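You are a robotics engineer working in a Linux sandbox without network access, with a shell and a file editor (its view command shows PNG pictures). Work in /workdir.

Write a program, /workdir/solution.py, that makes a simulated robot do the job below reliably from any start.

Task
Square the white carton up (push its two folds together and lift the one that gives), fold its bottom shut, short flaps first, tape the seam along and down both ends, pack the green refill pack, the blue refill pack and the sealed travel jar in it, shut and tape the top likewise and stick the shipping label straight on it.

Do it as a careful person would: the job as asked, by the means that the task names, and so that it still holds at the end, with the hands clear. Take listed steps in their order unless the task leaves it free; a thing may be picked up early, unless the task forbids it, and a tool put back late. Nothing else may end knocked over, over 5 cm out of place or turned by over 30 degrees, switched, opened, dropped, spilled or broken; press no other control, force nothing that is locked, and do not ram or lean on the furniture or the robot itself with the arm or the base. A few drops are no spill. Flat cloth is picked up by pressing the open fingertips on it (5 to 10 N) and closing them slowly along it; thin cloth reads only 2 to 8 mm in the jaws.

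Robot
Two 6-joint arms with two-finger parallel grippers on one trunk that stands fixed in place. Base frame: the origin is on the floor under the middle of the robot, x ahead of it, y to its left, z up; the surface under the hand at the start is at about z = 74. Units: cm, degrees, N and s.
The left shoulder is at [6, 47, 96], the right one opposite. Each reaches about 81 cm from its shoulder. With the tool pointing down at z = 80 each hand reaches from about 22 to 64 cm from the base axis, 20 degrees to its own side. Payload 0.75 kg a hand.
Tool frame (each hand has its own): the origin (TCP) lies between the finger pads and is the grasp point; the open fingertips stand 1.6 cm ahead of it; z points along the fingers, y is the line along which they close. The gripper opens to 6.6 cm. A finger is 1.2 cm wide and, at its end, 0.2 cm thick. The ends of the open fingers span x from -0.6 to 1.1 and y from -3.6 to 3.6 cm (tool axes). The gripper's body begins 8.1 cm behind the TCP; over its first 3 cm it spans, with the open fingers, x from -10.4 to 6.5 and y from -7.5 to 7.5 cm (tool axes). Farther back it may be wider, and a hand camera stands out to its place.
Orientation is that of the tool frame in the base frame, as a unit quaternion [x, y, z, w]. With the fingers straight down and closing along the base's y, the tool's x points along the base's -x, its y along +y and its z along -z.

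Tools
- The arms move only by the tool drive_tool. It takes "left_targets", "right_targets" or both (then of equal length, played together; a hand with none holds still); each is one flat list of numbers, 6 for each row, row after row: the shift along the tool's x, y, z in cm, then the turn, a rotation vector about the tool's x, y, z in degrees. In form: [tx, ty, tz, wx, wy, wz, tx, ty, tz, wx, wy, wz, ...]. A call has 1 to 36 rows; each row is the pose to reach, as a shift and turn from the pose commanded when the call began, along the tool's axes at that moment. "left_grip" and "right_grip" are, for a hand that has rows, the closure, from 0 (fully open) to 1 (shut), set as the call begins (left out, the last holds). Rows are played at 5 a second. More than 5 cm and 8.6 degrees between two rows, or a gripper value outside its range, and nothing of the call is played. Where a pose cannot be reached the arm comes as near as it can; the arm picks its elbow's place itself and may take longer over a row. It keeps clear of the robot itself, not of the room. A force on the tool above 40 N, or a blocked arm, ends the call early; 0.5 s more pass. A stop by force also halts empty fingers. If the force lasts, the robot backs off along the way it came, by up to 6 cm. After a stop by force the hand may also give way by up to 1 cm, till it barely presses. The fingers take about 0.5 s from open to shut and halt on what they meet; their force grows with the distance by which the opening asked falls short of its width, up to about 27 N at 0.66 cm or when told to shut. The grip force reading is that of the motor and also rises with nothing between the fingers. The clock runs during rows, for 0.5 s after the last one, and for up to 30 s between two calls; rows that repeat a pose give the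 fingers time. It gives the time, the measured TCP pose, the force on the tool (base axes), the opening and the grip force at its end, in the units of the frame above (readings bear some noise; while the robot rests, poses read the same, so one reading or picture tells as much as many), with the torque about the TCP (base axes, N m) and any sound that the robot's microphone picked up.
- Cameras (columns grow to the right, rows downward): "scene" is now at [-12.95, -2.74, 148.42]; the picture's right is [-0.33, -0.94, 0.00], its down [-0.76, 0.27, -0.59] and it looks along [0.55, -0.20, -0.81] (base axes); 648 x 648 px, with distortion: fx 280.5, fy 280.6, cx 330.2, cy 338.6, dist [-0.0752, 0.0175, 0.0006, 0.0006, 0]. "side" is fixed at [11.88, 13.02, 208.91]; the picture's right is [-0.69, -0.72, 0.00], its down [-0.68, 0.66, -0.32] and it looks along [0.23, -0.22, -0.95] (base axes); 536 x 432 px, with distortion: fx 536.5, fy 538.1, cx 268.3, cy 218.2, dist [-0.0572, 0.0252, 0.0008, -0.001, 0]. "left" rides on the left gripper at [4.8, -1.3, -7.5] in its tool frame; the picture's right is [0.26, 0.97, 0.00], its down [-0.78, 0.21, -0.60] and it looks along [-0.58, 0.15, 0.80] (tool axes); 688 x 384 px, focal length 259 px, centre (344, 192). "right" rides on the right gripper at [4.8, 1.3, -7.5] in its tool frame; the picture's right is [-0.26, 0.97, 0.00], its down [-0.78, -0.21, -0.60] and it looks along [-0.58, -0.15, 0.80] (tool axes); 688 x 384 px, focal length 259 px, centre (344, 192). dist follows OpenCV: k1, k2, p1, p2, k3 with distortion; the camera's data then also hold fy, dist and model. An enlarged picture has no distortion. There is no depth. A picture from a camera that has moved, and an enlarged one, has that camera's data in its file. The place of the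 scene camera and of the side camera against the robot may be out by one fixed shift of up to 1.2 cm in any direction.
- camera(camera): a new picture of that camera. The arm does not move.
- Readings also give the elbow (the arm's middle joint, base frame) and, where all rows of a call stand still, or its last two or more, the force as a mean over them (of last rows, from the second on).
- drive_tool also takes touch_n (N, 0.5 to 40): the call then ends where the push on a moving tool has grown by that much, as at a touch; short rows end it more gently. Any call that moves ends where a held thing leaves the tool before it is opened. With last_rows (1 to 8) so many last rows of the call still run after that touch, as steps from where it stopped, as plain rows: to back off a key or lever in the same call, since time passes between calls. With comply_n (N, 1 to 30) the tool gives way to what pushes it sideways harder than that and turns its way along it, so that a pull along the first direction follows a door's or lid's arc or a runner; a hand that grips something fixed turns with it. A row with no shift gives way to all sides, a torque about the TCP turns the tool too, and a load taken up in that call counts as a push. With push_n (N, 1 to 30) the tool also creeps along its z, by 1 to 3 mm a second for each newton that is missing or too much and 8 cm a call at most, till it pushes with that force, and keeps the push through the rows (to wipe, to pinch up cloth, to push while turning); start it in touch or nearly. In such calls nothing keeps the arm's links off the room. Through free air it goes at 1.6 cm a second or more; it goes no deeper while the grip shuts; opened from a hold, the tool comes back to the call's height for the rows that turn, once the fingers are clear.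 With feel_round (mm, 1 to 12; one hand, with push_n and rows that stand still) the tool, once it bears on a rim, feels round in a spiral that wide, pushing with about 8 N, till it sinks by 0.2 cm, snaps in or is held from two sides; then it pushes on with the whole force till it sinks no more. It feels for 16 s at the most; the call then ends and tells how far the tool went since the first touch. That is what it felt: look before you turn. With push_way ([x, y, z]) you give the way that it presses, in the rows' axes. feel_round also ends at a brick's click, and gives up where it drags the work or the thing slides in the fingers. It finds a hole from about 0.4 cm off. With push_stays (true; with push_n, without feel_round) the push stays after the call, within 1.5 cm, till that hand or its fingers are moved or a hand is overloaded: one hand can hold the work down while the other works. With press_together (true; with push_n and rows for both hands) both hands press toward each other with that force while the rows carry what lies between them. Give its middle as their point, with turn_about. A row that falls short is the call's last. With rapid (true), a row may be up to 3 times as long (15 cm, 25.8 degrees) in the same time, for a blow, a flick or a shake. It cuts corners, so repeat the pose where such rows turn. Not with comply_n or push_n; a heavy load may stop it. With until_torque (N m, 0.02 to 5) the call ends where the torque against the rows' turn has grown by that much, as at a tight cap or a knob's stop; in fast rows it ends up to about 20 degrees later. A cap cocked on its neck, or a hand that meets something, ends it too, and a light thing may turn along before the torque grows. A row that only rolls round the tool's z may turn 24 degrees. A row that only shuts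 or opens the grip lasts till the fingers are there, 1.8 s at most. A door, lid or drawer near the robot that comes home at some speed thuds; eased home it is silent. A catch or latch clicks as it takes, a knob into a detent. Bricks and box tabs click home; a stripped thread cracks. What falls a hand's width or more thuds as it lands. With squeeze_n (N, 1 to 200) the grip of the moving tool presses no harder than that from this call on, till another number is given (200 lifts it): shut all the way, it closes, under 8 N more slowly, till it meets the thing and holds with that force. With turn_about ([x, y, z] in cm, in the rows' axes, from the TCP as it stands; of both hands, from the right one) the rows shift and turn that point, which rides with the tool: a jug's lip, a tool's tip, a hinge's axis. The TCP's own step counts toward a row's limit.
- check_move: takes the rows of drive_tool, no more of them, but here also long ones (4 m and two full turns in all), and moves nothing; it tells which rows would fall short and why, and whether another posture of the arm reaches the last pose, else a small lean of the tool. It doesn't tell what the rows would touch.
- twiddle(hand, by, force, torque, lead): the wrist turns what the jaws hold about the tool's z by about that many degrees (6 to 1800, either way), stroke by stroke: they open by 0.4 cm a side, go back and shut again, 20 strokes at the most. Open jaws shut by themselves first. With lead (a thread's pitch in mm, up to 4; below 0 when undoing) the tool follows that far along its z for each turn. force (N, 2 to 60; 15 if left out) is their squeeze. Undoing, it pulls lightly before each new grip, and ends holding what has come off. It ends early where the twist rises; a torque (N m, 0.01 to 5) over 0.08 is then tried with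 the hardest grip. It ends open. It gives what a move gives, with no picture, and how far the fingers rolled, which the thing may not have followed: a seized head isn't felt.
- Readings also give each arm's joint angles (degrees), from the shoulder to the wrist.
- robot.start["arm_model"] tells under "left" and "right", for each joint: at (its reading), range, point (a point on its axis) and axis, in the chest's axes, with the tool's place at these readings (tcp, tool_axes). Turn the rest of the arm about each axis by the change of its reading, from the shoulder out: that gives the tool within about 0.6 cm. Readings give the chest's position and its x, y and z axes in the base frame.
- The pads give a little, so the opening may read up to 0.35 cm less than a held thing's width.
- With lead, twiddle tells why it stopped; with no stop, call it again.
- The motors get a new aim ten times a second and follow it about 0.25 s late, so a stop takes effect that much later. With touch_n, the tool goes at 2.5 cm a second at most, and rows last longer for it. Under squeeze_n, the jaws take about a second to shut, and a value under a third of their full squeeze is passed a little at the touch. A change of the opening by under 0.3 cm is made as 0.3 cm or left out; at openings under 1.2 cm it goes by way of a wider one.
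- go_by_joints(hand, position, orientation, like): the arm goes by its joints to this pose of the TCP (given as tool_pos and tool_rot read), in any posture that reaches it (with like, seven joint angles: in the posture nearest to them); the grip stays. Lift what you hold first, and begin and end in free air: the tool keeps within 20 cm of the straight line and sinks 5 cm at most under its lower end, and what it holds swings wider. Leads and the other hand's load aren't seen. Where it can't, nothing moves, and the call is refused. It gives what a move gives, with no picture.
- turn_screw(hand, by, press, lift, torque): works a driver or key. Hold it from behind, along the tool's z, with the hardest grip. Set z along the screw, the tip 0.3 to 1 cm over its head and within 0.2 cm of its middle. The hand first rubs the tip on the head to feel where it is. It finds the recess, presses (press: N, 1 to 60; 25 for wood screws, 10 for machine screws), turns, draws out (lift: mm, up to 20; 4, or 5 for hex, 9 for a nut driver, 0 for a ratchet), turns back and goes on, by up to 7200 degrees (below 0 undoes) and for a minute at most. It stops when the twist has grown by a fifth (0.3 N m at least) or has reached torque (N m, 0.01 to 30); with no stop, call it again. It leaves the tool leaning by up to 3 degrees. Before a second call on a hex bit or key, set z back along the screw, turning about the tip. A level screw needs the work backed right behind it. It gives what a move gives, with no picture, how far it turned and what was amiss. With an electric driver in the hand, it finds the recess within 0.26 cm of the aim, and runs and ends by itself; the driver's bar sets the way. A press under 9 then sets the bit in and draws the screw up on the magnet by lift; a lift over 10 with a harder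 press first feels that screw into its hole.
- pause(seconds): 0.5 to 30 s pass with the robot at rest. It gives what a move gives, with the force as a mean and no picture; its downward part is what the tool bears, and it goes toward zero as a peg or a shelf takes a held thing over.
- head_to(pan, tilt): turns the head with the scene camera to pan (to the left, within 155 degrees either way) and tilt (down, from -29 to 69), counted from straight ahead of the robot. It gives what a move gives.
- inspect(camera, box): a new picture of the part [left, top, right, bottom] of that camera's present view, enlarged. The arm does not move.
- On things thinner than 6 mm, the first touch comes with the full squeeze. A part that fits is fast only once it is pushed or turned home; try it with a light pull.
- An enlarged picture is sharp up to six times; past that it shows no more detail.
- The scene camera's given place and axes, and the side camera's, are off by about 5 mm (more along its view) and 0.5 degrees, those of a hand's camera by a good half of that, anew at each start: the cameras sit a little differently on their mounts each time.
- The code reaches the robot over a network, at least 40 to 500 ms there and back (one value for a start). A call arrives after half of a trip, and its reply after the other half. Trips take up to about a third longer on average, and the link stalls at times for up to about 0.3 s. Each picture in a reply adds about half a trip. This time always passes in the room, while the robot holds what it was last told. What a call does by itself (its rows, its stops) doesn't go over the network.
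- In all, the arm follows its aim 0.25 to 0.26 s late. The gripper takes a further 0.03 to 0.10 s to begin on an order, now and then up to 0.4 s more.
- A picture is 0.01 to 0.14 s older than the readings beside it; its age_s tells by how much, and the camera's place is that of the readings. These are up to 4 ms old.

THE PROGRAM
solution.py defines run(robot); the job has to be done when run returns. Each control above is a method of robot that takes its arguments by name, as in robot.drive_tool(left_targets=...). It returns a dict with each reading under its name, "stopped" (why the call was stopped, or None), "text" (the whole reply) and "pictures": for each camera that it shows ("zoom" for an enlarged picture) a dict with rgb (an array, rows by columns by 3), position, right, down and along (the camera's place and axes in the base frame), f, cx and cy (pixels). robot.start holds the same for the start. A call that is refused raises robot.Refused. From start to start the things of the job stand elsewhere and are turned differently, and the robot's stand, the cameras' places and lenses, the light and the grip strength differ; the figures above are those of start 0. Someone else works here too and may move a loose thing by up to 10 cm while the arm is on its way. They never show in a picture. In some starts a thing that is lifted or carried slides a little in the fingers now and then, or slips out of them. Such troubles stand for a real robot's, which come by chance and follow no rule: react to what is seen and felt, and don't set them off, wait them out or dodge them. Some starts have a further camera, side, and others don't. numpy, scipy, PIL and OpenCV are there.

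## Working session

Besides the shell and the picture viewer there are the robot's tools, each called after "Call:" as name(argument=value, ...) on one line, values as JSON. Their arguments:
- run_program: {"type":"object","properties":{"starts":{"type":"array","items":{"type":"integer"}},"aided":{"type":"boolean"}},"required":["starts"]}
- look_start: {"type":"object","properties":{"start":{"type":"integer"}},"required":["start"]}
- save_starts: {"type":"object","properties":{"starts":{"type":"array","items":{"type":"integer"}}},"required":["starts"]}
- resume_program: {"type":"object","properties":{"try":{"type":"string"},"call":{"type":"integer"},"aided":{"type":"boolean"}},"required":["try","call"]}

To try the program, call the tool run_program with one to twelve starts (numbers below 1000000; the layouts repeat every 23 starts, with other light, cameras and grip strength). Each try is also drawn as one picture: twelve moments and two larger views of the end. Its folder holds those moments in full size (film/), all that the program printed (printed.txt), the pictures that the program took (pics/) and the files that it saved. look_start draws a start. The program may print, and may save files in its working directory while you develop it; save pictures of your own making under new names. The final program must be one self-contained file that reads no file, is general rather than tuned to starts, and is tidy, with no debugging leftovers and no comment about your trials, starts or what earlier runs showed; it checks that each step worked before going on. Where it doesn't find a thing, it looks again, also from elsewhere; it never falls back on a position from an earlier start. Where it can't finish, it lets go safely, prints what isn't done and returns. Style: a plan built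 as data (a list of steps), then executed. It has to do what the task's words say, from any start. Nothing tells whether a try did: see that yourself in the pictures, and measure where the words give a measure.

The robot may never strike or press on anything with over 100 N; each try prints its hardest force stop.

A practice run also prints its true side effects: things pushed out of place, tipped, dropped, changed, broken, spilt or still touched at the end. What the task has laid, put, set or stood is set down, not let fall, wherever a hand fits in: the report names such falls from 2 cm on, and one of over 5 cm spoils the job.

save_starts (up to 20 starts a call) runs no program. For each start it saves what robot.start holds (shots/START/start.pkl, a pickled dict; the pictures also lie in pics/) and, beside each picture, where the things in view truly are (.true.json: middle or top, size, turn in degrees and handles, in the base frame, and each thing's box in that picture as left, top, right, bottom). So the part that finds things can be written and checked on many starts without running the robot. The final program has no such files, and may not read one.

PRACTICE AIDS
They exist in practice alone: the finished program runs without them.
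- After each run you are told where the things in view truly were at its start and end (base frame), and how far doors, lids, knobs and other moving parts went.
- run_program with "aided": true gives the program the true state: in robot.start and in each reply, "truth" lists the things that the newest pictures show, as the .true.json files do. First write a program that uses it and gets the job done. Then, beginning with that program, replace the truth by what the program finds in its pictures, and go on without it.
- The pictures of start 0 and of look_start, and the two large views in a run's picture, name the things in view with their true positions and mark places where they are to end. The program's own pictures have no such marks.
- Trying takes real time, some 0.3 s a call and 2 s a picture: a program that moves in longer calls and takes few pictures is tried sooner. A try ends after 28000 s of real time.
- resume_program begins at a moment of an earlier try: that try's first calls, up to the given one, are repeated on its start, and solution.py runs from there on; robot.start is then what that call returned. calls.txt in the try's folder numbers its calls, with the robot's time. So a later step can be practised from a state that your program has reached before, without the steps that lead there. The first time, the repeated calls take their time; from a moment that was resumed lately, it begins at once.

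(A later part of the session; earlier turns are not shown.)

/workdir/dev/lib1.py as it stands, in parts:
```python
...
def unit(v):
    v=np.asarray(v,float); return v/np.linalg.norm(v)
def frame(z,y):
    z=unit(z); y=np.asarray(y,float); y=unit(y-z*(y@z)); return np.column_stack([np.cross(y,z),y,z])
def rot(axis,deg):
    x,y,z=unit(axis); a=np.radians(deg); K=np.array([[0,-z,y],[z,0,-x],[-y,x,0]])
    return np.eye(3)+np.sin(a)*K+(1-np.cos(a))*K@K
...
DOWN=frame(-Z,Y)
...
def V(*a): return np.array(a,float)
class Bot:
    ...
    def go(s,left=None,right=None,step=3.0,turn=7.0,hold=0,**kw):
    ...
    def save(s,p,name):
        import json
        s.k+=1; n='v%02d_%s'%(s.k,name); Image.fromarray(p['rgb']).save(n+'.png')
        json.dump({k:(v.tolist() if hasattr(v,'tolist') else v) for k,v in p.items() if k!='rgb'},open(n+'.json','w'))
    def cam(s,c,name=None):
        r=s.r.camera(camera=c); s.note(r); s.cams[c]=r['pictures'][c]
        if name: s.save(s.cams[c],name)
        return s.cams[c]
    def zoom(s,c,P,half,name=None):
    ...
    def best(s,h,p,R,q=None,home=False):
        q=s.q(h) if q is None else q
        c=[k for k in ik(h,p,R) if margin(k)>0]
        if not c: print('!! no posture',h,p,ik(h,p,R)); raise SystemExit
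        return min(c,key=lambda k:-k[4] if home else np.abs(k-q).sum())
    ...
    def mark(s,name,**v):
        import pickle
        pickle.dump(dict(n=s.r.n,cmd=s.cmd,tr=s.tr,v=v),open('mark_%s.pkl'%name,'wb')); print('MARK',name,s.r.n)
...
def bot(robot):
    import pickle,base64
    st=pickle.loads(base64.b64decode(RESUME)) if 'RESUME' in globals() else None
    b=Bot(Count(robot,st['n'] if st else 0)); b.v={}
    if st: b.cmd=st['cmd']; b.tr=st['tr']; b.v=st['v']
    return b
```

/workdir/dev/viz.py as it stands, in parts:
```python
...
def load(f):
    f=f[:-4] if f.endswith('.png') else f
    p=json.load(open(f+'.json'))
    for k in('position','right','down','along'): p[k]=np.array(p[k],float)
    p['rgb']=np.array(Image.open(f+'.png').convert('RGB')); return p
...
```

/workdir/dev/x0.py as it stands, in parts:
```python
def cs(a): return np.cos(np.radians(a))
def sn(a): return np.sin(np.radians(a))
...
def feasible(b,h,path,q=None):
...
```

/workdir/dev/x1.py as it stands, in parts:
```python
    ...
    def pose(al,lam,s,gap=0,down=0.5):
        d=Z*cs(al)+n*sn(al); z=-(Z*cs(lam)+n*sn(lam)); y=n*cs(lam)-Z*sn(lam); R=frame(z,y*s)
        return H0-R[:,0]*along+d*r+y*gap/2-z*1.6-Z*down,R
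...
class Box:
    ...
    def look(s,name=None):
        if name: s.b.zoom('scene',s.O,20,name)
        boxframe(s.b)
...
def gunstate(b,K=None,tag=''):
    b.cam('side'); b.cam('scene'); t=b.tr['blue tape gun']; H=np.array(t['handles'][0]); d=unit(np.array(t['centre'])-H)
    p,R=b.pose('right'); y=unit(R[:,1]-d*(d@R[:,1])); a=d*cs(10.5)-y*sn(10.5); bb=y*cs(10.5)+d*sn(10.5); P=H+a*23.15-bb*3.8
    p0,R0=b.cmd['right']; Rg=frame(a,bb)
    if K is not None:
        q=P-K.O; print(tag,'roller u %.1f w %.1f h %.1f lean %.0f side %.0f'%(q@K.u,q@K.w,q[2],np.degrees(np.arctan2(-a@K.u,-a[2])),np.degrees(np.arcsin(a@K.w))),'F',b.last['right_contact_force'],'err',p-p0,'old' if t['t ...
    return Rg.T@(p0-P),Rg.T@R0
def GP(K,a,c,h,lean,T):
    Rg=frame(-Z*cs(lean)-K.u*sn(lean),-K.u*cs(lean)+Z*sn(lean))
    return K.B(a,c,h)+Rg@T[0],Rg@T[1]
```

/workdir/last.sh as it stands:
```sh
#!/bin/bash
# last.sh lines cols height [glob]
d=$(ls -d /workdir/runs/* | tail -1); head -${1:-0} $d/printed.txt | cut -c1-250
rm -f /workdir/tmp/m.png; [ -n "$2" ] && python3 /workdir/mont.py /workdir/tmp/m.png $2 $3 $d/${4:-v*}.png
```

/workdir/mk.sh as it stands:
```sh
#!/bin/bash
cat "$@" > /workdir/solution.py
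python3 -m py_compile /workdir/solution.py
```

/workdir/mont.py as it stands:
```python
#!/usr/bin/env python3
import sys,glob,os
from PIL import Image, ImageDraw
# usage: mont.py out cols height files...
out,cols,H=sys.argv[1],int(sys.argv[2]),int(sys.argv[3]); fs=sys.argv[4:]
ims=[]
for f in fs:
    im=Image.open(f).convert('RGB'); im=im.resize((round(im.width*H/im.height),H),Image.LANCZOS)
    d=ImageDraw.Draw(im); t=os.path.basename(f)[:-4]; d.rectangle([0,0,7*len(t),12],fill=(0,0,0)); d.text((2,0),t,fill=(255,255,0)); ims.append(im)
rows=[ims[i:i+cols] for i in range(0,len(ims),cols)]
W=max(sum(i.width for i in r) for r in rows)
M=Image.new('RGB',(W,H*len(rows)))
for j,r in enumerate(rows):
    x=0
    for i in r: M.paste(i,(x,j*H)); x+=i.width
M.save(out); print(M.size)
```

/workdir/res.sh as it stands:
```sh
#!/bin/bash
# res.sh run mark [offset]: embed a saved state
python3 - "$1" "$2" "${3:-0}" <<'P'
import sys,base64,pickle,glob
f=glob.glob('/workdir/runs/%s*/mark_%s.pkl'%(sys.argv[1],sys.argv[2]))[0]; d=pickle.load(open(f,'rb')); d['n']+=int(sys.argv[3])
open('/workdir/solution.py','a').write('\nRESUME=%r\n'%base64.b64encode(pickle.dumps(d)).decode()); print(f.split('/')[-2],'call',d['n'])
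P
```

Call:
run_program(starts=[16], aided=true)

```text
start 16: the program ran to its end; ended at 15 s after 12 calls; force stops 0; side effects: none; picture: runs/066_start16/film.png
truly, at the start (base frame, cm): white carton middle [40.5, -11.3, 74.2], turned -81.0 degrees; refill pack middle [32.1, 13.5, 76.0], turned -77.0 degrees; white carton inside top [35.1, -12.2, 81.8], turned -81.0 degrees; refill pack middle [44.0, 13.0, 76.0], turned -51.0 degrees; sealed travel jar middle [36.9, 30.3, 79.1], turned 163.0 degrees; shipping label middle [58.4, 15.1, 81.5], turned -108.0 degrees; white carton left bottom flap middle [30.6, -9.3, 74.8], turned to 0.0 degrees (shut 90.0, open 0.0); white carton front bottom flap middle [30.7, -12.8, 74.2], turned to 0.0 degrees (shut 90.0, open 0.0); white carton left wall middle [40.0, -7.8, 74.8], turned to 2.0 degrees (shut 90.0, open 0.0); white carton back bottom flap middle [33.0, -27.6, 75.1], turned to 0.0 degrees (shut 90.0, open 0.0); white carton back wall middle [42.8, -26.1, 75.1], turned to 178.0 degrees (shut 90.0, open 0.0); white carton left top flap middle [49.3, -6.4, 74.8], turned to 0.0 degrees (shut 90.0, open 0.0); white carton front top flap middle [50.3, -9.8, 74.2], turned to 0.0 degrees (shut 90.0, open 0.0); white carton back top flap middle [52.6, -24.6, 75.1], turned to 0.0 degrees (shut 90.0, open 0.0)
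truly, at the end (base frame, cm): white carton middle [40.5, -11.3, 74.2], turned -81.0 degrees; refill pack middle [32.1, 13.5, 76.0], turned -77.0 degrees; white carton inside top [35.1, -12.2, 81.8], turned -81.0 degrees; refill pack middle [44.0, 13.0, 76.0], turned -51.0 degrees; sealed travel jar middle [36.9, 30.3, 79.1], turned 163.0 degrees; shipping label middle [58.4, 15.1, 81.5], turned -108.0 degrees; white carton back wall middle [42.8, -26.1, 75.1], turned to 178.0 degrees (shut 90.0, open 0.0); white carton back bottom flap middle [33.0, -27.6, 75.1], turned to 0.0 degrees (shut 90.0, open 0.0); white carton back top flap middle [52.6, -24.6, 75.1], turned to 0.0 degrees (shut 90.0, open 0.0); blue tape gun middle [47.5, -49.7, 76.9], turned 25.0 degrees; white carton front bottom flap middle [30.7, -12.8, 74.2], turned to 0.0 degrees (shut 90.0, open 0.0); white carton left wall middle [40.0, -7.8, 74.8], turned to 2.0 degrees (shut 90.0, open 0.0); white carton left bottom flap middle [30.6, -9.3, 74.8], turned to 0.0 degrees (shut 90.0, open 0.0); white carton front top flap middle [50.3, -9.8, 74.2], turned to 0.0 degrees (shut 90.0, open 0.0); white carton left top flap middle [49.3, -6.4, 74.8], turned to 0.0 degrees (shut 90.0, open 0.0)
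truly, parts that move: white carton left bottom flap turns from 90 (shut) to 0 (open) degrees: 0 at the start, 0 to 0 on the way, 0 at the end; white carton front bottom flap turns from 90 (shut) to 0 (open) degrees: 0 at the start, 0 to 0 on the way, 0 at the end; white carton left wall turns from 90 (shut) to 0 (open) degrees: 2 at the start, 2 to 2 on the way, 2 at the end; white carton back bottom flap turns from 90 (shut) to 0 (open) degrees: 0 at the start, 0 to 0 on the way, 0 at the end; white carton back wall turns from 90 (shut) to 0 (open) degrees: 178 at the start, 178 to 178 on the way, 178 at the end; white carton left top flap turns from 90 (shut) to 0 (open) degrees: 0 at the start, 0 to 0 on the way, 0 at the end; white carton front top flap turns from 90 (shut) to 0 (open) degrees: 0 at the start, 0 to 0 on the way, 0 at the end; white carton back top flap turns from 90 (shut) to 0 (open) degrees: 0 at the start, 0 to 0 on the way, 0 at the end
    gun [ 39.8 -55.2  76.9] [7.7 5.5 0. ] 25.0 0
```

```bash
cd /workdir; ./last.sh 0 2 450
```

```text
(1612, 900)
```

View /workdir/tmp/m.png

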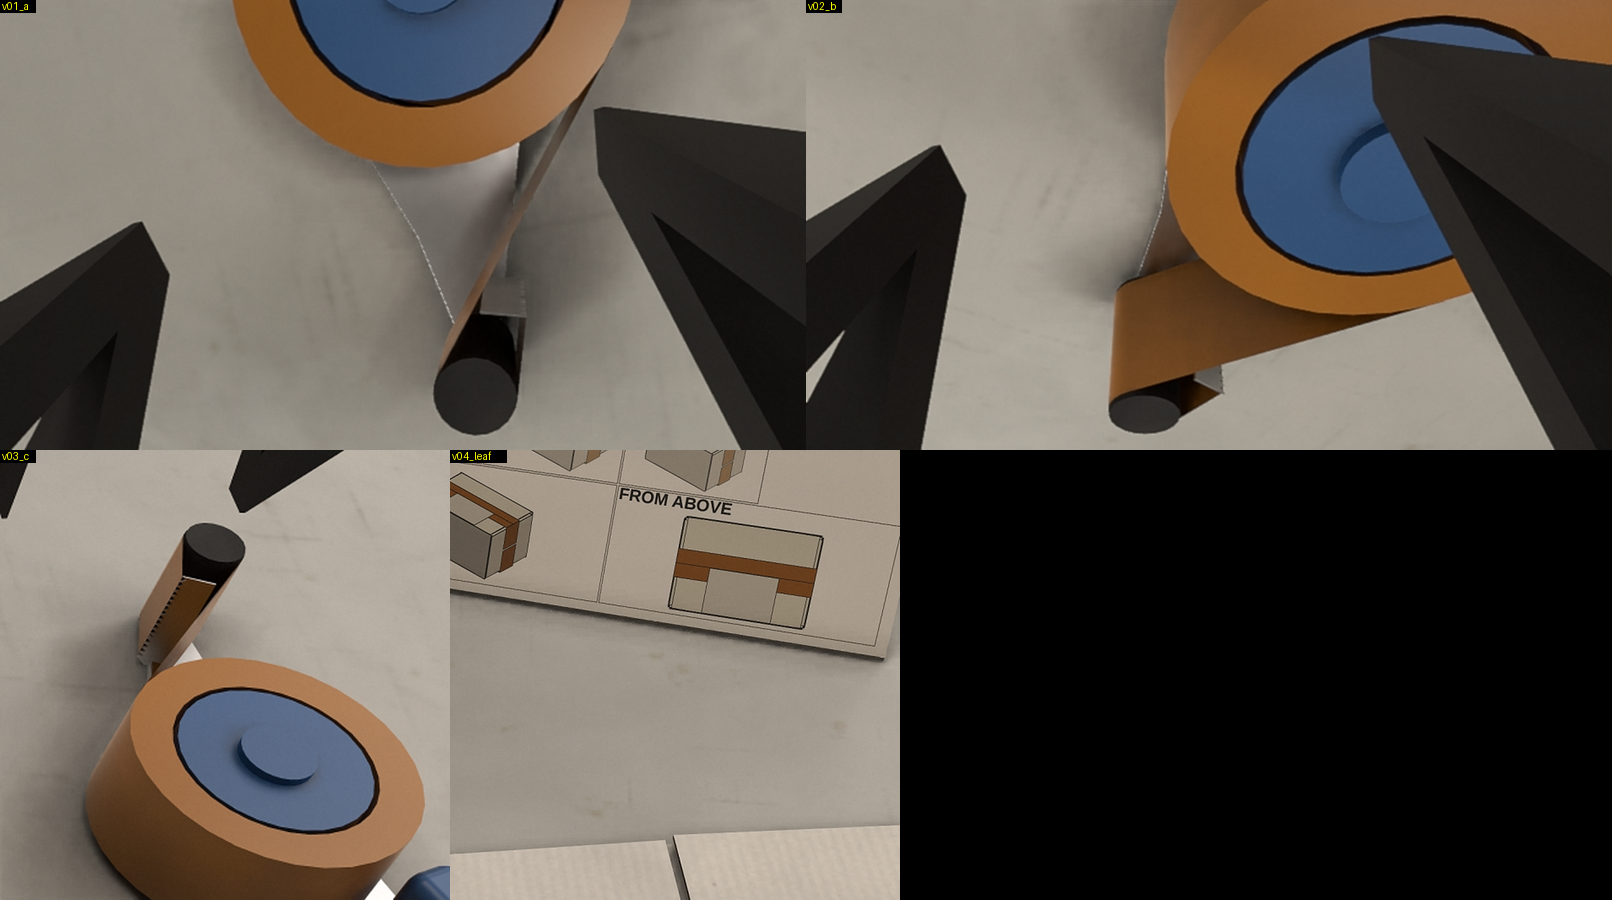

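```bash
cd /workdir; cat > dev/e44.py <<'E'
class Flat:
    def __init__(s,O): s.O=O; s.u=-Y; s.w=X
    def B(s,a,c,d): return s.O+s.u*a+s.w*c+Z*d
def run(robot):
    b=bot(robot); b.cam('scene')
    K=Flat(V(40,-18,74.8)); T=b.v['T']
    g=lambda a,c,h,l:GP(K,a,c,h,l,T)
    for lean,deep in((35,-2.5),(10,-1.5),(55,-3),(-10,-1.5)):
        b.go(right=g(2,0,5,lean),step=1.5,turn=4); b.go(right=g(2,0,deep,lean),step=0.7,hold=10); gunstate(b,K,'down')
        b.go(right=g(10,0,deep,lean),step=0.5); gunstate(b,K,'pull')
        b.go(right=g(11,0,5,lean),step=0.7); gunstate(b,K,'up'); b.zoom('scene',K.B(5,0,2),12,'up%d'%lean)
    print(sorted(b.tr))
E
./mk.sh dev/lib1.py dev/gun0.py dev/x0.py dev/x1.py dev/e44.py; ./res.sh 065 over
```

```text
065_start16 call 19
```

Call:
resume_program(try="065_start16", call=19, aided=true)

```text
start 16: the program ran to its end; ended at 99 s after 45 calls; force stops 0; side effects: order box left bottom is still touched; order gun is still touched; picture: runs/067_start16/film.png
truly, at the start (base frame, cm): white carton middle [40.5, -11.3, 74.2], turned -81.0 degrees; refill pack middle [32.1, 13.5, 76.0], turned -77.0 degrees; white carton inside top [35.1, -12.2, 81.8], turned -81.0 degrees; refill pack middle [44.0, 13.0, 76.0], turned -51.0 degrees; sealed travel jar middle [36.9, 30.3, 79.1], turned 163.0 degrees; shipping label middle [58.4, 15.1, 81.5], turned -108.0 degrees; white carton left bottom flap middle [30.6, -9.3, 74.8], turned to 0.0 degrees (shut 90.0, open 0.0); white carton front bottom flap middle [30.7, -12.8, 74.2], turned to 0.0 degrees (shut 90.0, open 0.0); white carton left wall middle [40.0, -7.8, 74.8], turned to 2.0 degrees (shut 90.0, open 0.0); white carton back bottom flap middle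 [33.0, -27.6, 75.1], turned to 0.0 degrees (shut 90.0, open 0.0); white carton back wall middle [42.8, -26.1, 75.1], turned to 178.0 degrees (shut 90.0, open 0.0); white carton left top flap middle [49.3, -6.4, 74.8], turned to 0.0 degrees (shut 90.0, open 0.0); white carton front top flap middle [50.3, -9.8, 74.2], turned to 0.0 degrees (shut 90.0, open 0.0); white carton back top flap middle [52.6, -24.6, 75.1], turned to 0.0 degrees (shut 90.0, open 0.0)
truly, at the end (base frame, cm): white carton middle [40.6, -11.4, 74.2], turned -81.0 degrees; refill pack middle [32.1, 13.5, 76.0], turned -77.0 degrees; white carton inside top [35.2, -12.2, 81.8], turned -81.0 degrees; refill pack middle [44.0, 13.0, 76.0], turned -51.0 degrees; sealed travel jar middle [36.9, 30.3, 79.1], turned 163.0 degrees; shipping label middle [58.4, 15.1, 81.5], turned -108.0 degrees; white carton left bottom flap middle [30.6, -9.4, 74.8], turned to 0.4 degrees (shut 90.0, open 0.0); white carton front bottom flap middle [30.8, -12.9, 74.2], turned to 0.0 degrees (shut 90.0, open 0.0); white carton left wall middle [40.0, -7.9, 74.8], turned to 2.0 degrees (shut 90.0, open 0.0); blue tape gun middle [44.0, -18.4, 92.5], turned -20.0 degrees; white carton left top flap middle [49.4, -6.5, 74.8], turned to 0.0 degrees (shut 90.0, open 0.0); white carton front top flap middle [50.3, -9.9, 74.2], turned to 0.1 degrees (shut 90.0, open 0.0); white carton back bottom flap middle [33.1, -27.7, 75.1], turned to 0.0 degrees (shut 90.0, open 0.0); white carton back wall middle [42.9, -26.2, 75.1], turned to 178.0 degrees (shut 90.0, open 0.0); white carton right bottom flap middle [34.0, -31.1, 74.4], turned to -0.0 degrees (shut 90.0, open 0.0); white carton back top flap middle [52.6, -24.7,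 75.1], turned to 0.5 degrees (shut 90.0, open 0.0)
truly, parts that move: white carton left bottom flap turns from 90 (shut) to 0 (open) degrees: 0 at the start, 0 to 0.4 on the way, 0.4 at the end; white carton front bottom flap turns from 90 (shut) to 0 (open) degrees: 0 at the start, 0 to 0 on the way, 0 at the end; white carton left wall turns from 90 (shut) to 0 (open) degrees: 2 at the start, 2 to 2 on the way, 2 at the end; white carton back bottom flap turns from 90 (shut) to 0 (open) degrees: 0 at the start, 0 to 0 on the way, 0 at the end; white carton back wall turns from 90 (shut) to 0 (open) degrees: 178 at the start, 178 to 178 on the way, 178 at the end; white carton left top flap turns from 90 (shut) to 0 (open) degrees: 0 at the start, 0 to 0 on the way, 0 at the end; white carton front top flap turns from 90 (shut) to 0 (open) degrees: 0 at the start, 0 to 0.1 on the way, 0.1 at the end; white carton back top flap turns from 90 (shut) to 0 (open) degrees: 0 at the start, 0 to 0.5 on the way, 0.5 at the end
down roller u -2.6 w -0.1 h 1.5 lean 46 side -0 F [1.1, -1.1, 10.9] err [-0.    0.36  0.5 ] 
pull roller u 4.5 w -0.7 h 1.5 lean 46 side -1 F [-5.8, 3.1, 7.0] err [-0.08  0.91  0.25] 
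up roller u 10.2 w -1.0 h 4.4 lean 36 side -2 F [2.2, 0.3, -10.3] err [-0.23 -0.05 -1.92] 
down roller u -1.3 w 8.7 h 2.0 lean 15 side 20 F [-0.6, 0.2, 5.0] err [-0.15  0.27  0.16] 
pull roller u 7.4 w 11.0 h 2.0 lean 15 side 26 F [10.1, 5.8, -1.0] err [-0.    0.27 -0.89] 
up roller u 9.2 w 7.5 h 5.7 lean 12 side 17 F [1.8, 0.8, -11.3] err [-0.21 -0.06 -2.12] 
down roller u -0.1 w 4.4 h 1.4 lean 64 side 14 F [1.7, -2.1, 4.5] err [-0.11  0.25 -0.15] 
pull roller u 6.9 w 4.1 h 1.5 lean 66 side 13 F [-8.1, 4.8, 2.8] err [-0.37  0.67 -0.65] 
up roller u 10.5 w 3.8 h 5.0 lean 57 side 12 F [0.7, 0.7, -11.5] err [-0.44  0.2  -1.92] 
down roller u -1.0 w 10.7 h 2.3 lean -11 side 26 F [6.3, 11.2, 6.4] err [-0.64  0.63 -0.45] 
pull roller u 4.9 w 13.7 h 2.5 lean -5 side 34 F [11.3, 11.7, 1.2] err [-0.35  0.48 -1.27] 
up roller u 7.6 w 8.4 h 5.4 lean -7 side 19 F [2.6, 2.0, -11.1] err [-0.27  0.08 -2.23] 
['back bottom flap', 'back top flap', 'back wall', 'blue tape gun', 'front bottom flap', 'front top flap', 'inside', 'label feeder', 'left bottom flap', 'left top flap', 'left wall', 'refill pack', 'right bottom flap', 'sealed travel jar', 'shipping label', 'white carton']
```

```bash
cd /workdir; ./last.sh 0 4 380
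```

```text
(1520, 380)
```

View /workdir/tmp/m.png

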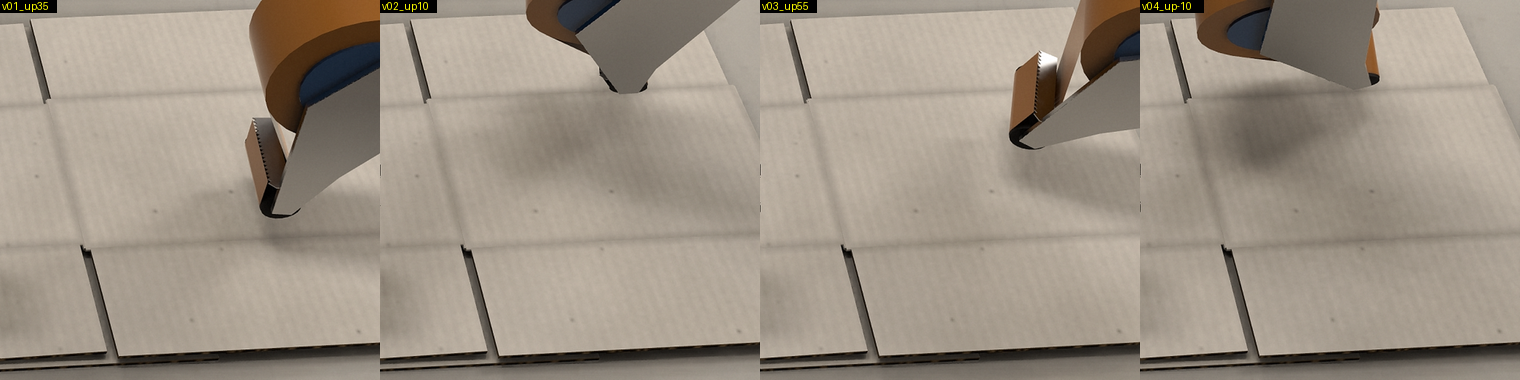

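```bash
cd /workdir; cat > dev/e45.py <<'E'
def run(robot):
    b=bot(robot); b.cam('scene')
    K=Box(b); P=V(36,-48,108)
    b.go(right=[(P,rot(Y,-52)@DOWN)],turn=3,hold=4); b.go(right=(P,rot(Y,-30)@DOWN),turn=3,hold=2)
    T=gunstate(b,K)
    g=lambda a,c,h,l:GP(K,a,c,h,l,T)
    b.go(right=[g(20,0,5,40),g(6,0,5,50)],step=2,turn=4); T=gunstate(b,K,'over'); b.mark('over',T=T); K.look('over')
    for h in(1.5,0,-1.5): b.go(right=g(6,0,h,50),step=0.5); gunstate(b,K,'down')
    K.look('down')
    for a in(9,12): b.go(right=g(a,0,-1.5,50),step=0.5); gunstate(b,K,'pull')
    K.look('pulled')
    b.go(right=g(13,0,4,50),step=0.5); gunstate(b,K,'up'); K.look('up')
E
./mk.sh dev/lib1.py dev/gun0.py dev/x0.py dev/x1.py dev/e45.py; ./res.sh 059 gun
```

```text
059_start16 call 342
```

Call:
resume_program(try="059_start16", call=342, aided=true)

```text
start 16: the program crashed; ended at 359 s after 8 calls; force stops 0; side effects: order box back bottom is still touched; order gun is still touched; order box front bottom is still touched; picture: runs/068_start16/film.png
truly, at the start (base frame, cm): white carton middle [40.5, -11.3, 74.2], turned -81.0 degrees; refill pack middle [32.1, 13.5, 76.0], turned -77.0 degrees; white carton inside top [35.1, -12.2, 81.8], turned -81.0 degrees; refill pack middle [44.0, 13.0, 76.0], turned -51.0 degrees; sealed travel jar middle [36.9, 30.3, 79.1], turned 163.0 degrees; shipping label middle [58.4, 15.1, 81.5], turned -108.0 degrees; white carton left bottom flap middle [30.6, -9.3, 74.8], turned to 0.0 degrees (shut 90.0, open 0.0); white carton front bottom flap middle [30.7, -12.8, 74.2], turned to 0.0 degrees (shut 90.0, open 0.0); white carton left wall middle [40.0, -7.8, 74.8], turned to 2.0 degrees (shut 90.0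, open 0.0); white carton back bottom flap middle [33.0, -27.6, 75.1], turned to 0.0 degrees (shut 90.0, open 0.0); white carton back wall middle [42.8, -26.1, 75.1], turned to 178.0 degrees (shut 90.0, open 0.0); white carton left top flap middle [49.3, -6.4, 74.8], turned to 0.0 degrees (shut 90.0, open 0.0); white carton front top flap middle [50.3, -9.8, 74.2], turned to 0.0 degrees (shut 90.0, open 0.0); white carton back top flap middle [52.6, -24.6, 75.1], turned to 0.0 degrees (shut 90.0, open 0.0)
truly, at the end (base frame, cm): white carton middle [24.6, -11.9, 87.6], turned -115.0 degrees; refill pack middle [46.2, 30.3, 76.0], turned -90.0 degrees; white carton inside top [31.5, -15.2, 93.1], turned -115.0 degrees; refill pack middle [54.0, 30.2, 76.0], turned -90.0 degrees; sealed travel jar middle [38.9, 35.2, 79.1], turned 164.0 degrees; shipping label middle [58.4, 15.1, 81.5], turned -108.0 degrees; white carton back bottom flap middle [35.2, -16.4, 93.7], turned to 90.0 degrees (shut 90.0, open 0.0); white carton front bottom flap middle [28.0, -13.5, 93.9], turned to 86.8 degrees (shut 90.0, open 0.0); white carton left bottom flap middle [34.9, -8.3, 93.3], turned to 89.7 degrees (shut 90.0, open 0.0); white carton right bottom flap middle [28.3, -21.5, 93.3], turned to 89.7 degrees (shut 90.0, open 0.0); white carton back wall middle [38.7, -18.0, 87.6], turned to 88.2 degrees (shut 90.0, open 0.0); white carton left wall middle [36.4, -4.8, 87.6], turned to 91.8 degrees (shut 90.0, open 0.0); blue tape gun middle [36.1, -47.6, 95.9], turned -118.0 degrees; white carton right wall middle [26.8, -25.1, 87.6], turned to 91.8 degrees (shut 90.0, open 0.0); white carton front top flap middle [24.6, -11.9, 77.8], turned to -0.4 degrees (shut 90.0, open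 0.0); white carton left top flap middle [36.4, -4.8, 78.2], turned to 0.0 degrees (shut 90.0, open 0.0)
truly, parts that move: white carton left bottom flap turns from 90 (shut) to 0 (open) degrees: 0 at the start, 0 to 89.7 on the way, 89.7 at the end; white carton front bottom flap turns from 90 (shut) to 0 (open) degrees: 0 at the start, 0 to 86.8 on the way, 86.8 at the end; white carton left wall turns from 90 (shut) to 0 (open) degrees: 2 at the start, 2 to 91.8 on the way, 91.8 at the end; white carton back bottom flap turns from 90 (shut) to 0 (open) degrees: 0 at the start, 0 to 90 on the way, 90 at the end; white carton back wall turns from 90 (shut) to 0 (open) degrees: 178 at the start, 88.2 to 178 on the way, 88.2 at the end; white carton left top flap turns from 90 (shut) to 0 (open) degrees: 0 at the start, 0 to 0 on the way, 0 at the end; white carton front top flap turns from 90 (shut) to 0 (open) degrees: 0 at the start, -0.4 to 0 on the way, -0.4 at the end; white carton back top flap turns from 90 (shut) to 0 (open) degrees: 0 at the start, -2.5 to 0 on the way, -2.5 at the end
    box [ 31.65 -14.95  87.6 ] u [-0.43 -0.9   0.  ] yaw -116 v [-0. -0. -1.] {'bbf': 90, 'btf': -2, 'bw': 88, 'fbf': 87, 'ftf': 0, 'lbf': 90, 'lw': 92, 'rbf': 90, 'rw': 92}
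 roller u 34.0 w 20.4 h -10.9 lean -6 side -0 F [-5.7, 1.7, -10.7] err [-0.38  0.01 -0.83] 
Traceback (most recent call last):
  File "solution.py", line 364, in run
    b.go(right=[g(20,0,5,40),g(6,0,5,50)],step=2,turn=4); T=gunstate(b,K,'over'); b.mark('over',T=T); K.look('over')
    ~~~~^^^^^^^^^^^^^^^^^^^^^^^^^^^^^^^^^^^^^^^^^^^^^^^^
  File "solution.py", line 99, in go
    return s.play(paths,**kw)
           ~~~~~~^^^^^^^^^^^^
  File "solution.py", line 70, in play
    if margin(q)<0: raise RuntimeError(('limit',h,i,q))
                    ^^^^^^^^^^^^^^^^^^^^^^^^^^^^^^^^^^^
RuntimeError: ('limit', 'right', 11, array([-102.57,  -57.42,  118.13,   61.15,  133.77,  -29.88]))
```

```bash
cd /workdir; ./last.sh 0 4 400
```

```text
Traceback (most recent call last):
  File "/workdir/mont.py", line 8, in <module>
    im=Image.open(f).convert('RGB'); im=im.resize((round(im.width*H/im.height),H),Image.LANCZOS)
       ~~~~~~~~~~^^^
FileNotFoundError: [Errno 2] No such file or directory: '/workdir/runs/068_start16/v*.png'
```

View /workdir/tmp/m.png

```text
The path /workdir/tmp/m.png does not exist. Please provide a valid path.
```

```bash
cd /workdir; cat > dev/e45.py <<'E'
def run(robot):
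    b=bot(robot); b.cam('scene')
    K=Box(b); P=V(36,-48,108)
    b.go(right=[(P,rot(Y,-52)@DOWN)],turn=3,hold=4); b.go(right=(P,rot(Y,-30)@DOWN),turn=3,hold=2)
    T=gunstate(b,K)
    g=lambda a,c,h,l:GP(K,a,c,h,l,T)
    for w in[(4,0,4,35),(4,0,-1,35),(10,0,-1,35),(10,0,-1,25),(13,0,4,25)]: print(w,'%.0f'%feasible(b,'right',[g(*w)]),end=' ')
    b.go(right=[g(14,9,4,30),g(7,9,4,35),g(5,0,4,35)],step=2,turn=4); T=gunstate(b,K,'over'); b.mark('over',T=T); K.look('over')
    for h in(1.5,0,-1.5): b.go(right=g(5+(1.5-h)*0.7,0,h,35),step=0.5); gunstate(b,K,'down')
    K.look('down')
    for a in(10,13): b.go(right=g(a,0,-1.5,30),step=0.5); gunstate(b,K,'pull')
    K.look('pulled')
    b.go(right=g(13,0,5,25),step=0.5); gunstate(b,K,'up'); K.look('up')
E
./mk.sh dev/lib1.py dev/gun0.py dev/x0.py dev/x1.py dev/e45.py; ./res.sh 059 gun
```

```text
059_start16 call 342
```

Call:
resume_program(try="059_start16", call=342, aided=true)

```text
start 16: the program ran to its end; ended at 383 s after 45 calls; force stops 0; side effects: order box back bottom is still touched; order gun is still touched; order box front bottom is still touched; picture: runs/069_start16/film.png
truly, at the start (base frame, cm): white carton middle [40.5, -11.3, 74.2], turned -81.0 degrees; refill pack middle [32.1, 13.5, 76.0], turned -77.0 degrees; white carton inside top [35.1, -12.2, 81.8], turned -81.0 degrees; refill pack middle [44.0, 13.0, 76.0], turned -51.0 degrees; sealed travel jar middle [36.9, 30.3, 79.1], turned 163.0 degrees; shipping label middle [58.4, 15.1, 81.5], turned -108.0 degrees; white carton left bottom flap middle [30.6, -9.3, 74.8], turned to 0.0 degrees (shut 90.0, open 0.0); white carton front bottom flap middle [30.7, -12.8, 74.2], turned to 0.0 degrees (shut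 90.0, open 0.0); white carton left wall middle [40.0, -7.8, 74.8], turned to 2.0 degrees (shut 90.0, open 0.0); white carton back bottom flap middle [33.0, -27.6, 75.1], turned to 0.0 degrees (shut 90.0, open 0.0); white carton back wall middle [42.8, -26.1, 75.1], turned to 178.0 degrees (shut 90.0, open 0.0); white carton left top flap middle [49.3, -6.4, 74.8], turned to 0.0 degrees (shut 90.0, open 0.0); white carton front top flap middle [50.3, -9.8, 74.2], turned to 0.0 degrees (shut 90.0, open 0.0); white carton back top flap middle [52.6, -24.6, 75.1], turned to 0.0 degrees (shut 90.0, open 0.0)
truly, at the end (base frame, cm): white carton middle [24.6, -11.9, 87.6], turned -115.0 degrees; refill pack middle [46.2, 30.3, 76.0], turned -90.0 degrees; white carton inside top [31.5, -15.2, 93.1], turned -115.0 degrees; refill pack middle [54.0, 30.2, 76.0], turned -90.0 degrees; sealed travel jar middle [38.9, 35.2, 79.1], turned 164.0 degrees; shipping label middle [58.4, 15.1, 81.5], turned -108.0 degrees; white carton back bottom flap middle [35.2, -16.4, 93.7], turned to 90.3 degrees (shut 90.0, open 0.0); white carton front bottom flap middle [28.0, -13.5, 93.9], turned to 87.1 degrees (shut 90.0, open 0.0); white carton left bottom flap middle [34.9, -8.4, 93.3], turned to 90.0 degrees (shut 90.0, open 0.0); white carton right bottom flap middle [28.4, -21.6, 93.3], turned to 90.0 degrees (shut 90.0, open 0.0); white carton back wall middle [38.7, -18.0, 87.6], turned to 88.2 degrees (shut 90.0, open 0.0); white carton left wall middle [36.4, -4.9, 87.6], turned to 91.8 degrees (shut 90.0, open 0.0); blue tape gun middle [26.5, -27.9, 113.7], turned 56.0 degrees; white carton right wall middle [26.8, -25.1, 87.6], turned to 91.8 degrees (shut 90.0, open 0.0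); white carton front top flap middle [24.6, -11.9, 77.8], turned to -0.4 degrees (shut 90.0, open 0.0); white carton left top flap middle [36.4, -4.9, 78.2], turned to 0.0 degrees (shut 90.0, open 0.0)
truly, parts that move: white carton left bottom flap turns from 90 (shut) to 0 (open) degrees: 0 at the start, 0 to 90 on the way, 90 at the end; white carton front bottom flap turns from 90 (shut) to 0 (open) degrees: 0 at the start, 0 to 90.3 on the way, 87.1 at the end; white carton left wall turns from 90 (shut) to 0 (open) degrees: 2 at the start, 2 to 91.8 on the way, 91.8 at the end; white carton back bottom flap turns from 90 (shut) to 0 (open) degrees: 0 at the start, 0 to 90.3 on the way, 90.3 at the end; white carton back wall turns from 90 (shut) to 0 (open) degrees: 178 at the start, 88.2 to 178 on the way, 88.2 at the end; white carton left top flap turns from 90 (shut) to 0 (open) degrees: 0 at the start, 0 to 0 on the way, 0 at the end; white carton front top flap turns from 90 (shut) to 0 (open) degrees: 0 at the start, -0.4 to 0 on the way, -0.4 at the end; white carton back top flap turns from 90 (shut) to 0 (open) degrees: 0 at the start, -2.5 to 0 on the way, -2.3 at the end
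    box [ 31.65 -14.95  87.6 ] u [-0.43 -0.9   0.  ] yaw -116 v [-0. -0. -1.] {'bbf': 90, 'btf': -2, 'bw': 88, 'fbf': 87, 'ftf': 0, 'lbf': 90, 'lw': 92, 'rbf': 90, 'rw': 92}
 roller u 34.0 w 20.4 h -10.9 lean -6 side -0 F [-6.1, 2.5, -11.0] err [-0.43  0.   -0.81] 
(4, 0, 4, 35) 47 (4, 0, -1, 35) 54 (10, 0, -1, 35) 44 (10, 0, -1, 25) 42 (13, 0, 4, 25) 32 over roller u 3.4 w 2.1 h 5.9 lean 39 side 4 F [-0.5, -3.5, -12.0] err [-0.33  0.   -0.82] 
MARK over 353
    box [ 31.65 -14.95  87.6 ] u [-0.43 -0.9   0.  ] yaw -116 v [-0. -0. -1.] {'bbf': 90, 'btf': -2, 'bw': 88, 'fbf': 87, 'ftf': 0, 'lbf': 90, 'lw': 92, 'rbf': 90, 'rw': 92}
down roller u 4.6 w 0.2 h 1.9 lean 36 side 0 F [0.0, 6.3, 4.2] err [-0.19  0.14 -0.42] 
TEXT ['heard: rip']
down roller u 4.8 w 0.2 h 1.4 lean 38 side -0 F [0.7, 2.9, 6.9] err [-0.11 -0.03  0.1 ] 
down roller u 4.7 w 0.3 h 1.3 lean 42 side -0 F [0.2, 1.1, 10.1] err [ 0.03 -0.2   0.61] 
    box [ 31.65 -14.95  87.6 ] u [-0.43 -0.9   0.  ] yaw -116 v [-0. -0. -1.] {'bbf': 90, 'btf': -2, 'bw': 88, 'fbf': 90, 'ftf': 0, 'lbf': 90, 'lw': 92, 'rbf': 90, 'rw': 92}
pull roller u 6.3 w 0.7 h 1.3 lean 40 side 1 F [-1.6, -3.2, -4.6] err [-0.08 -0.08  0.15] 
pull roller u 9.3 w 1.4 h 1.4 lean 40 side 2 F [2.7, 3.0, 5.0] err [0.01 0.09 0.26] 
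    box [ 31.65 -14.95  87.6 ] u [-0.43 -0.9   0.  ] yaw -116 v [-0. -0. -1.] {'bbf': 90, 'btf': -2, 'bw': 88, 'fbf': 87, 'ftf': 0, 'lbf': 90, 'lw': 92, 'rbf': 90, 'rw': 92}
up roller u 12.8 w 1.6 h 5.2 lean 26 side 3 F [-0.7, -3.0, -12.4] err [-0.32  0.01 -0.68] 
    box [ 31.65 -14.95  87.6 ] u [-0.43 -0.9   0.  ] yaw -116 v [-0. -0. -1.] {'bbf': 90, 'btf': -2, 'bw': 88, 'fbf': 87, 'ftf': 0, 'lbf': 90, 'lw': 92, 'rbf': 90, 'rw': 92}
```

```bash
cd /workdir; ./last.sh 0 4 400
```

```text
(1600, 400)
```

View /workdir/tmp/m.png

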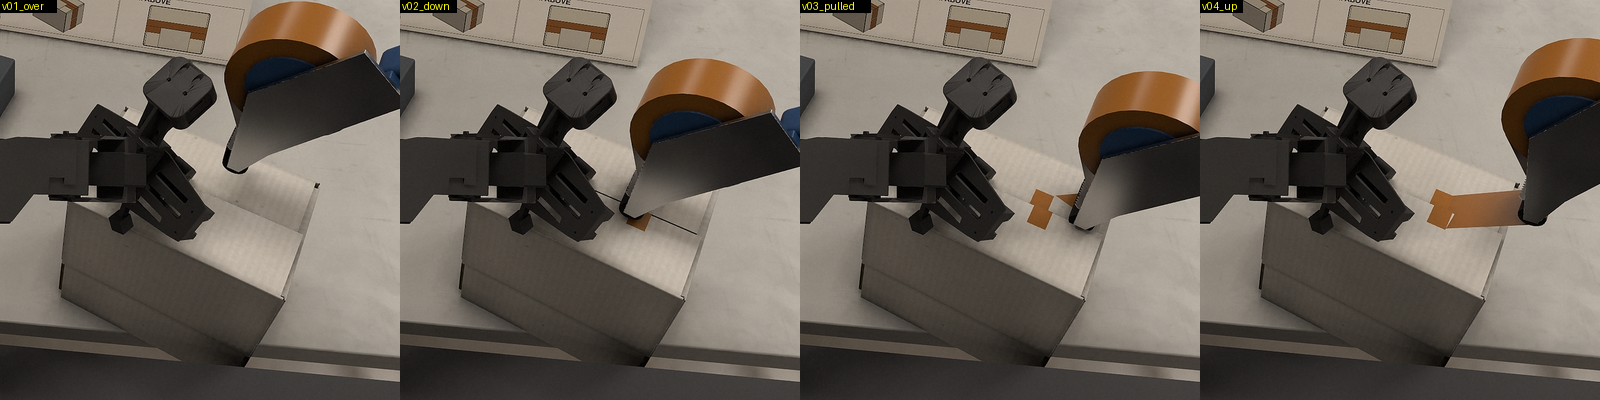

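```bash
cd /workdir; python3 -c "
from PIL import Image
import glob
fs=sorted(glob.glob('runs/069*/v0[234]*.png')); W=Image.new('RGB',(1500,500))
for i,f in enumerate(fs):
    im=Image.open(f); s=im.width/400; print(im.size); W.paste(im.crop([int(s*x) for x in(200,140,360,300)]).resize((500,500),Image.LANCZOS),(500*i,0))
W.save('tmp/m.png')"
```

```text
(648, 648)
(648, 648)
(648, 648)
```

View /workdir/tmp/m.png

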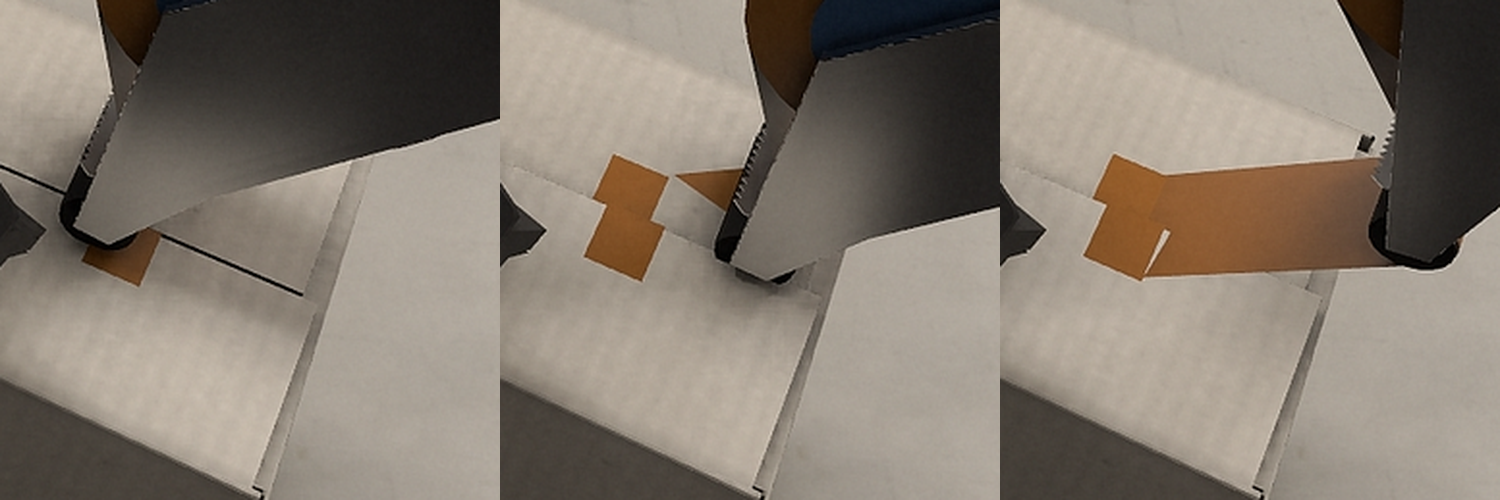

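```bash
cd /workdir; python3 - <<'E'
import pickle
d=pickle.load(open('runs/069_start16/mark_over.pkl','rb'))
print(d['tr']['blue tape gun']); print(d['tr']['front bottom flap']); print(d['tr']['left wall'])
E
cat > dev/x2.py <<'E'
def guntrue(b):
    for c in('scene','side'):
        b.cam(c); t=b.tr['blue tape gun']
        if t['time']>=b.last['time']-.01: break
    H=np.array(t['handles'][0]); d=unit(np.array(t['centre'])-H)
    p,R=b.pose('right'); y0=unit(R[:,1]-d*(d@R[:,1])); best=None
    for ph in np.arange(-15,15.1,0.25):
        y=rot(d,ph)@y0; a=d*cs(10.5)-y*sn(10.5); bb=y*cs(10.5)+d*sn(10.5); n=np.cross(a,bb)
        e=((np.degrees(np.arctan2(a[1],a[0]))-t['yaw']+180)%360-180)**2*(a[0]**2+a[1]**2)+(np.degrees(np.arccos(n[2]))-t['tilt'])**2+0.003*ph*ph
        if best is None or e<best[0]: best=(e,ph,a,bb)
    e,ph,a,bb=best
    return H+a*23.15-bb*3.8,frame(a,bb),ph,e
def gunstate(b,K=None,tag=''):
    P,Rg,ph,e=guntrue(b); p0,R0=b.cmd['right']; p,R=b.pose('right'); a=Rg[:,2]; n=Rg[:,0]
    if K is not None:
        q=P-K.O; K.q=V(q@K.u,q@K.w,q[2]); print(tag,'roller u %.1f w %.1f h %.1f lean %.0f tilt %.1f yaw %.1f'%(*K.q,np.degrees(np.arctan2(-a@K.u,-a[2])),np.degrees(np.arcsin(n[2])),np.degrees(np.arcsin(n@K.u))),'(ph %.1f e %.1f)'%(ph,e),'F',b.last['right_contact_force'],'err',p-p0)
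    return Rg.T@(p0-P),Rg.T@R0
E
cat > dev/e46.py <<'E'
def run(robot):
    b=bot(robot); b.cam('scene')
    K=Box(b); T=gunstate(b,K)
    g=lambda a,c,h,l:GP(K,a,c,h,l,T)
    b.go(right=g(3.5,0,3,35),step=1); T=gunstate(b,K); b.go(right=g(3.5,0,2.3,35),step=1); T=gunstate(b,K)
    for h in(1.8,1.4,1.0,0.6,0.2): b.go(right=g(3.5+(1.8-h)*.6,0,h,35),step=0.5); gunstate(b,K,'down')
    K.look('down'); c=0
    for a in(5.5,6.5,7.5,8.5,9.5,10.5,11.5): c-=K.q[1]*0.7; b.go(right=g(a,c,0.2,35),step=0.5); gunstate(b,K,'pull')
    K.look('pulled'); b.mark('pulled',T=T,c=c)
    for w in[(13,c,-1,40),(12,c,-3,45),(12,c,-5,50),(12,c,-5,40)]: print(w,'%.0f'%feasible(b,'right',[g(*w)]),end=' ')
E
./mk.sh dev/lib1.py dev/gun0.py dev/x0.py dev/x1.py dev/x2.py dev/e46.py; ./res.sh 069 over
```

```text
{'name': 'blue tape gun', 'centre': [29.4, -22.4, 113.8], 'size': [30.7, 12.5, 5.8], 'yaw': 58.0, 'tilt': 84, 'foot_top_z': [97.8, 129.9], 'handles': [[25.8, -28.6, 120.0]], 'time': 363.5}
{'name': 'white carton front bottom flap', 'centre': [28.0, -13.5, 93.9], 'handles': [[32.2, -11.6, 94.1]], 'moves': 'turns', 'axis': [0.43, 0.9, 0.0], 'pivot': [24.6, -11.9, 93.7], 'now': 86.8, 'shut_open': [90.0, 0.0], 'time': 363.5}
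{'name': 'white carton left wall', 'centre': [36.4, -4.8, 87.6], 'moves': 'turns', 'axis': [0.0, 0.0, 1.0], 'pivot': [43.2, -8.0, 87.6], 'now': 91.8, 'shut_open': [90.0, 0.0], 'time': 363.5}
069_start16 call 353
```

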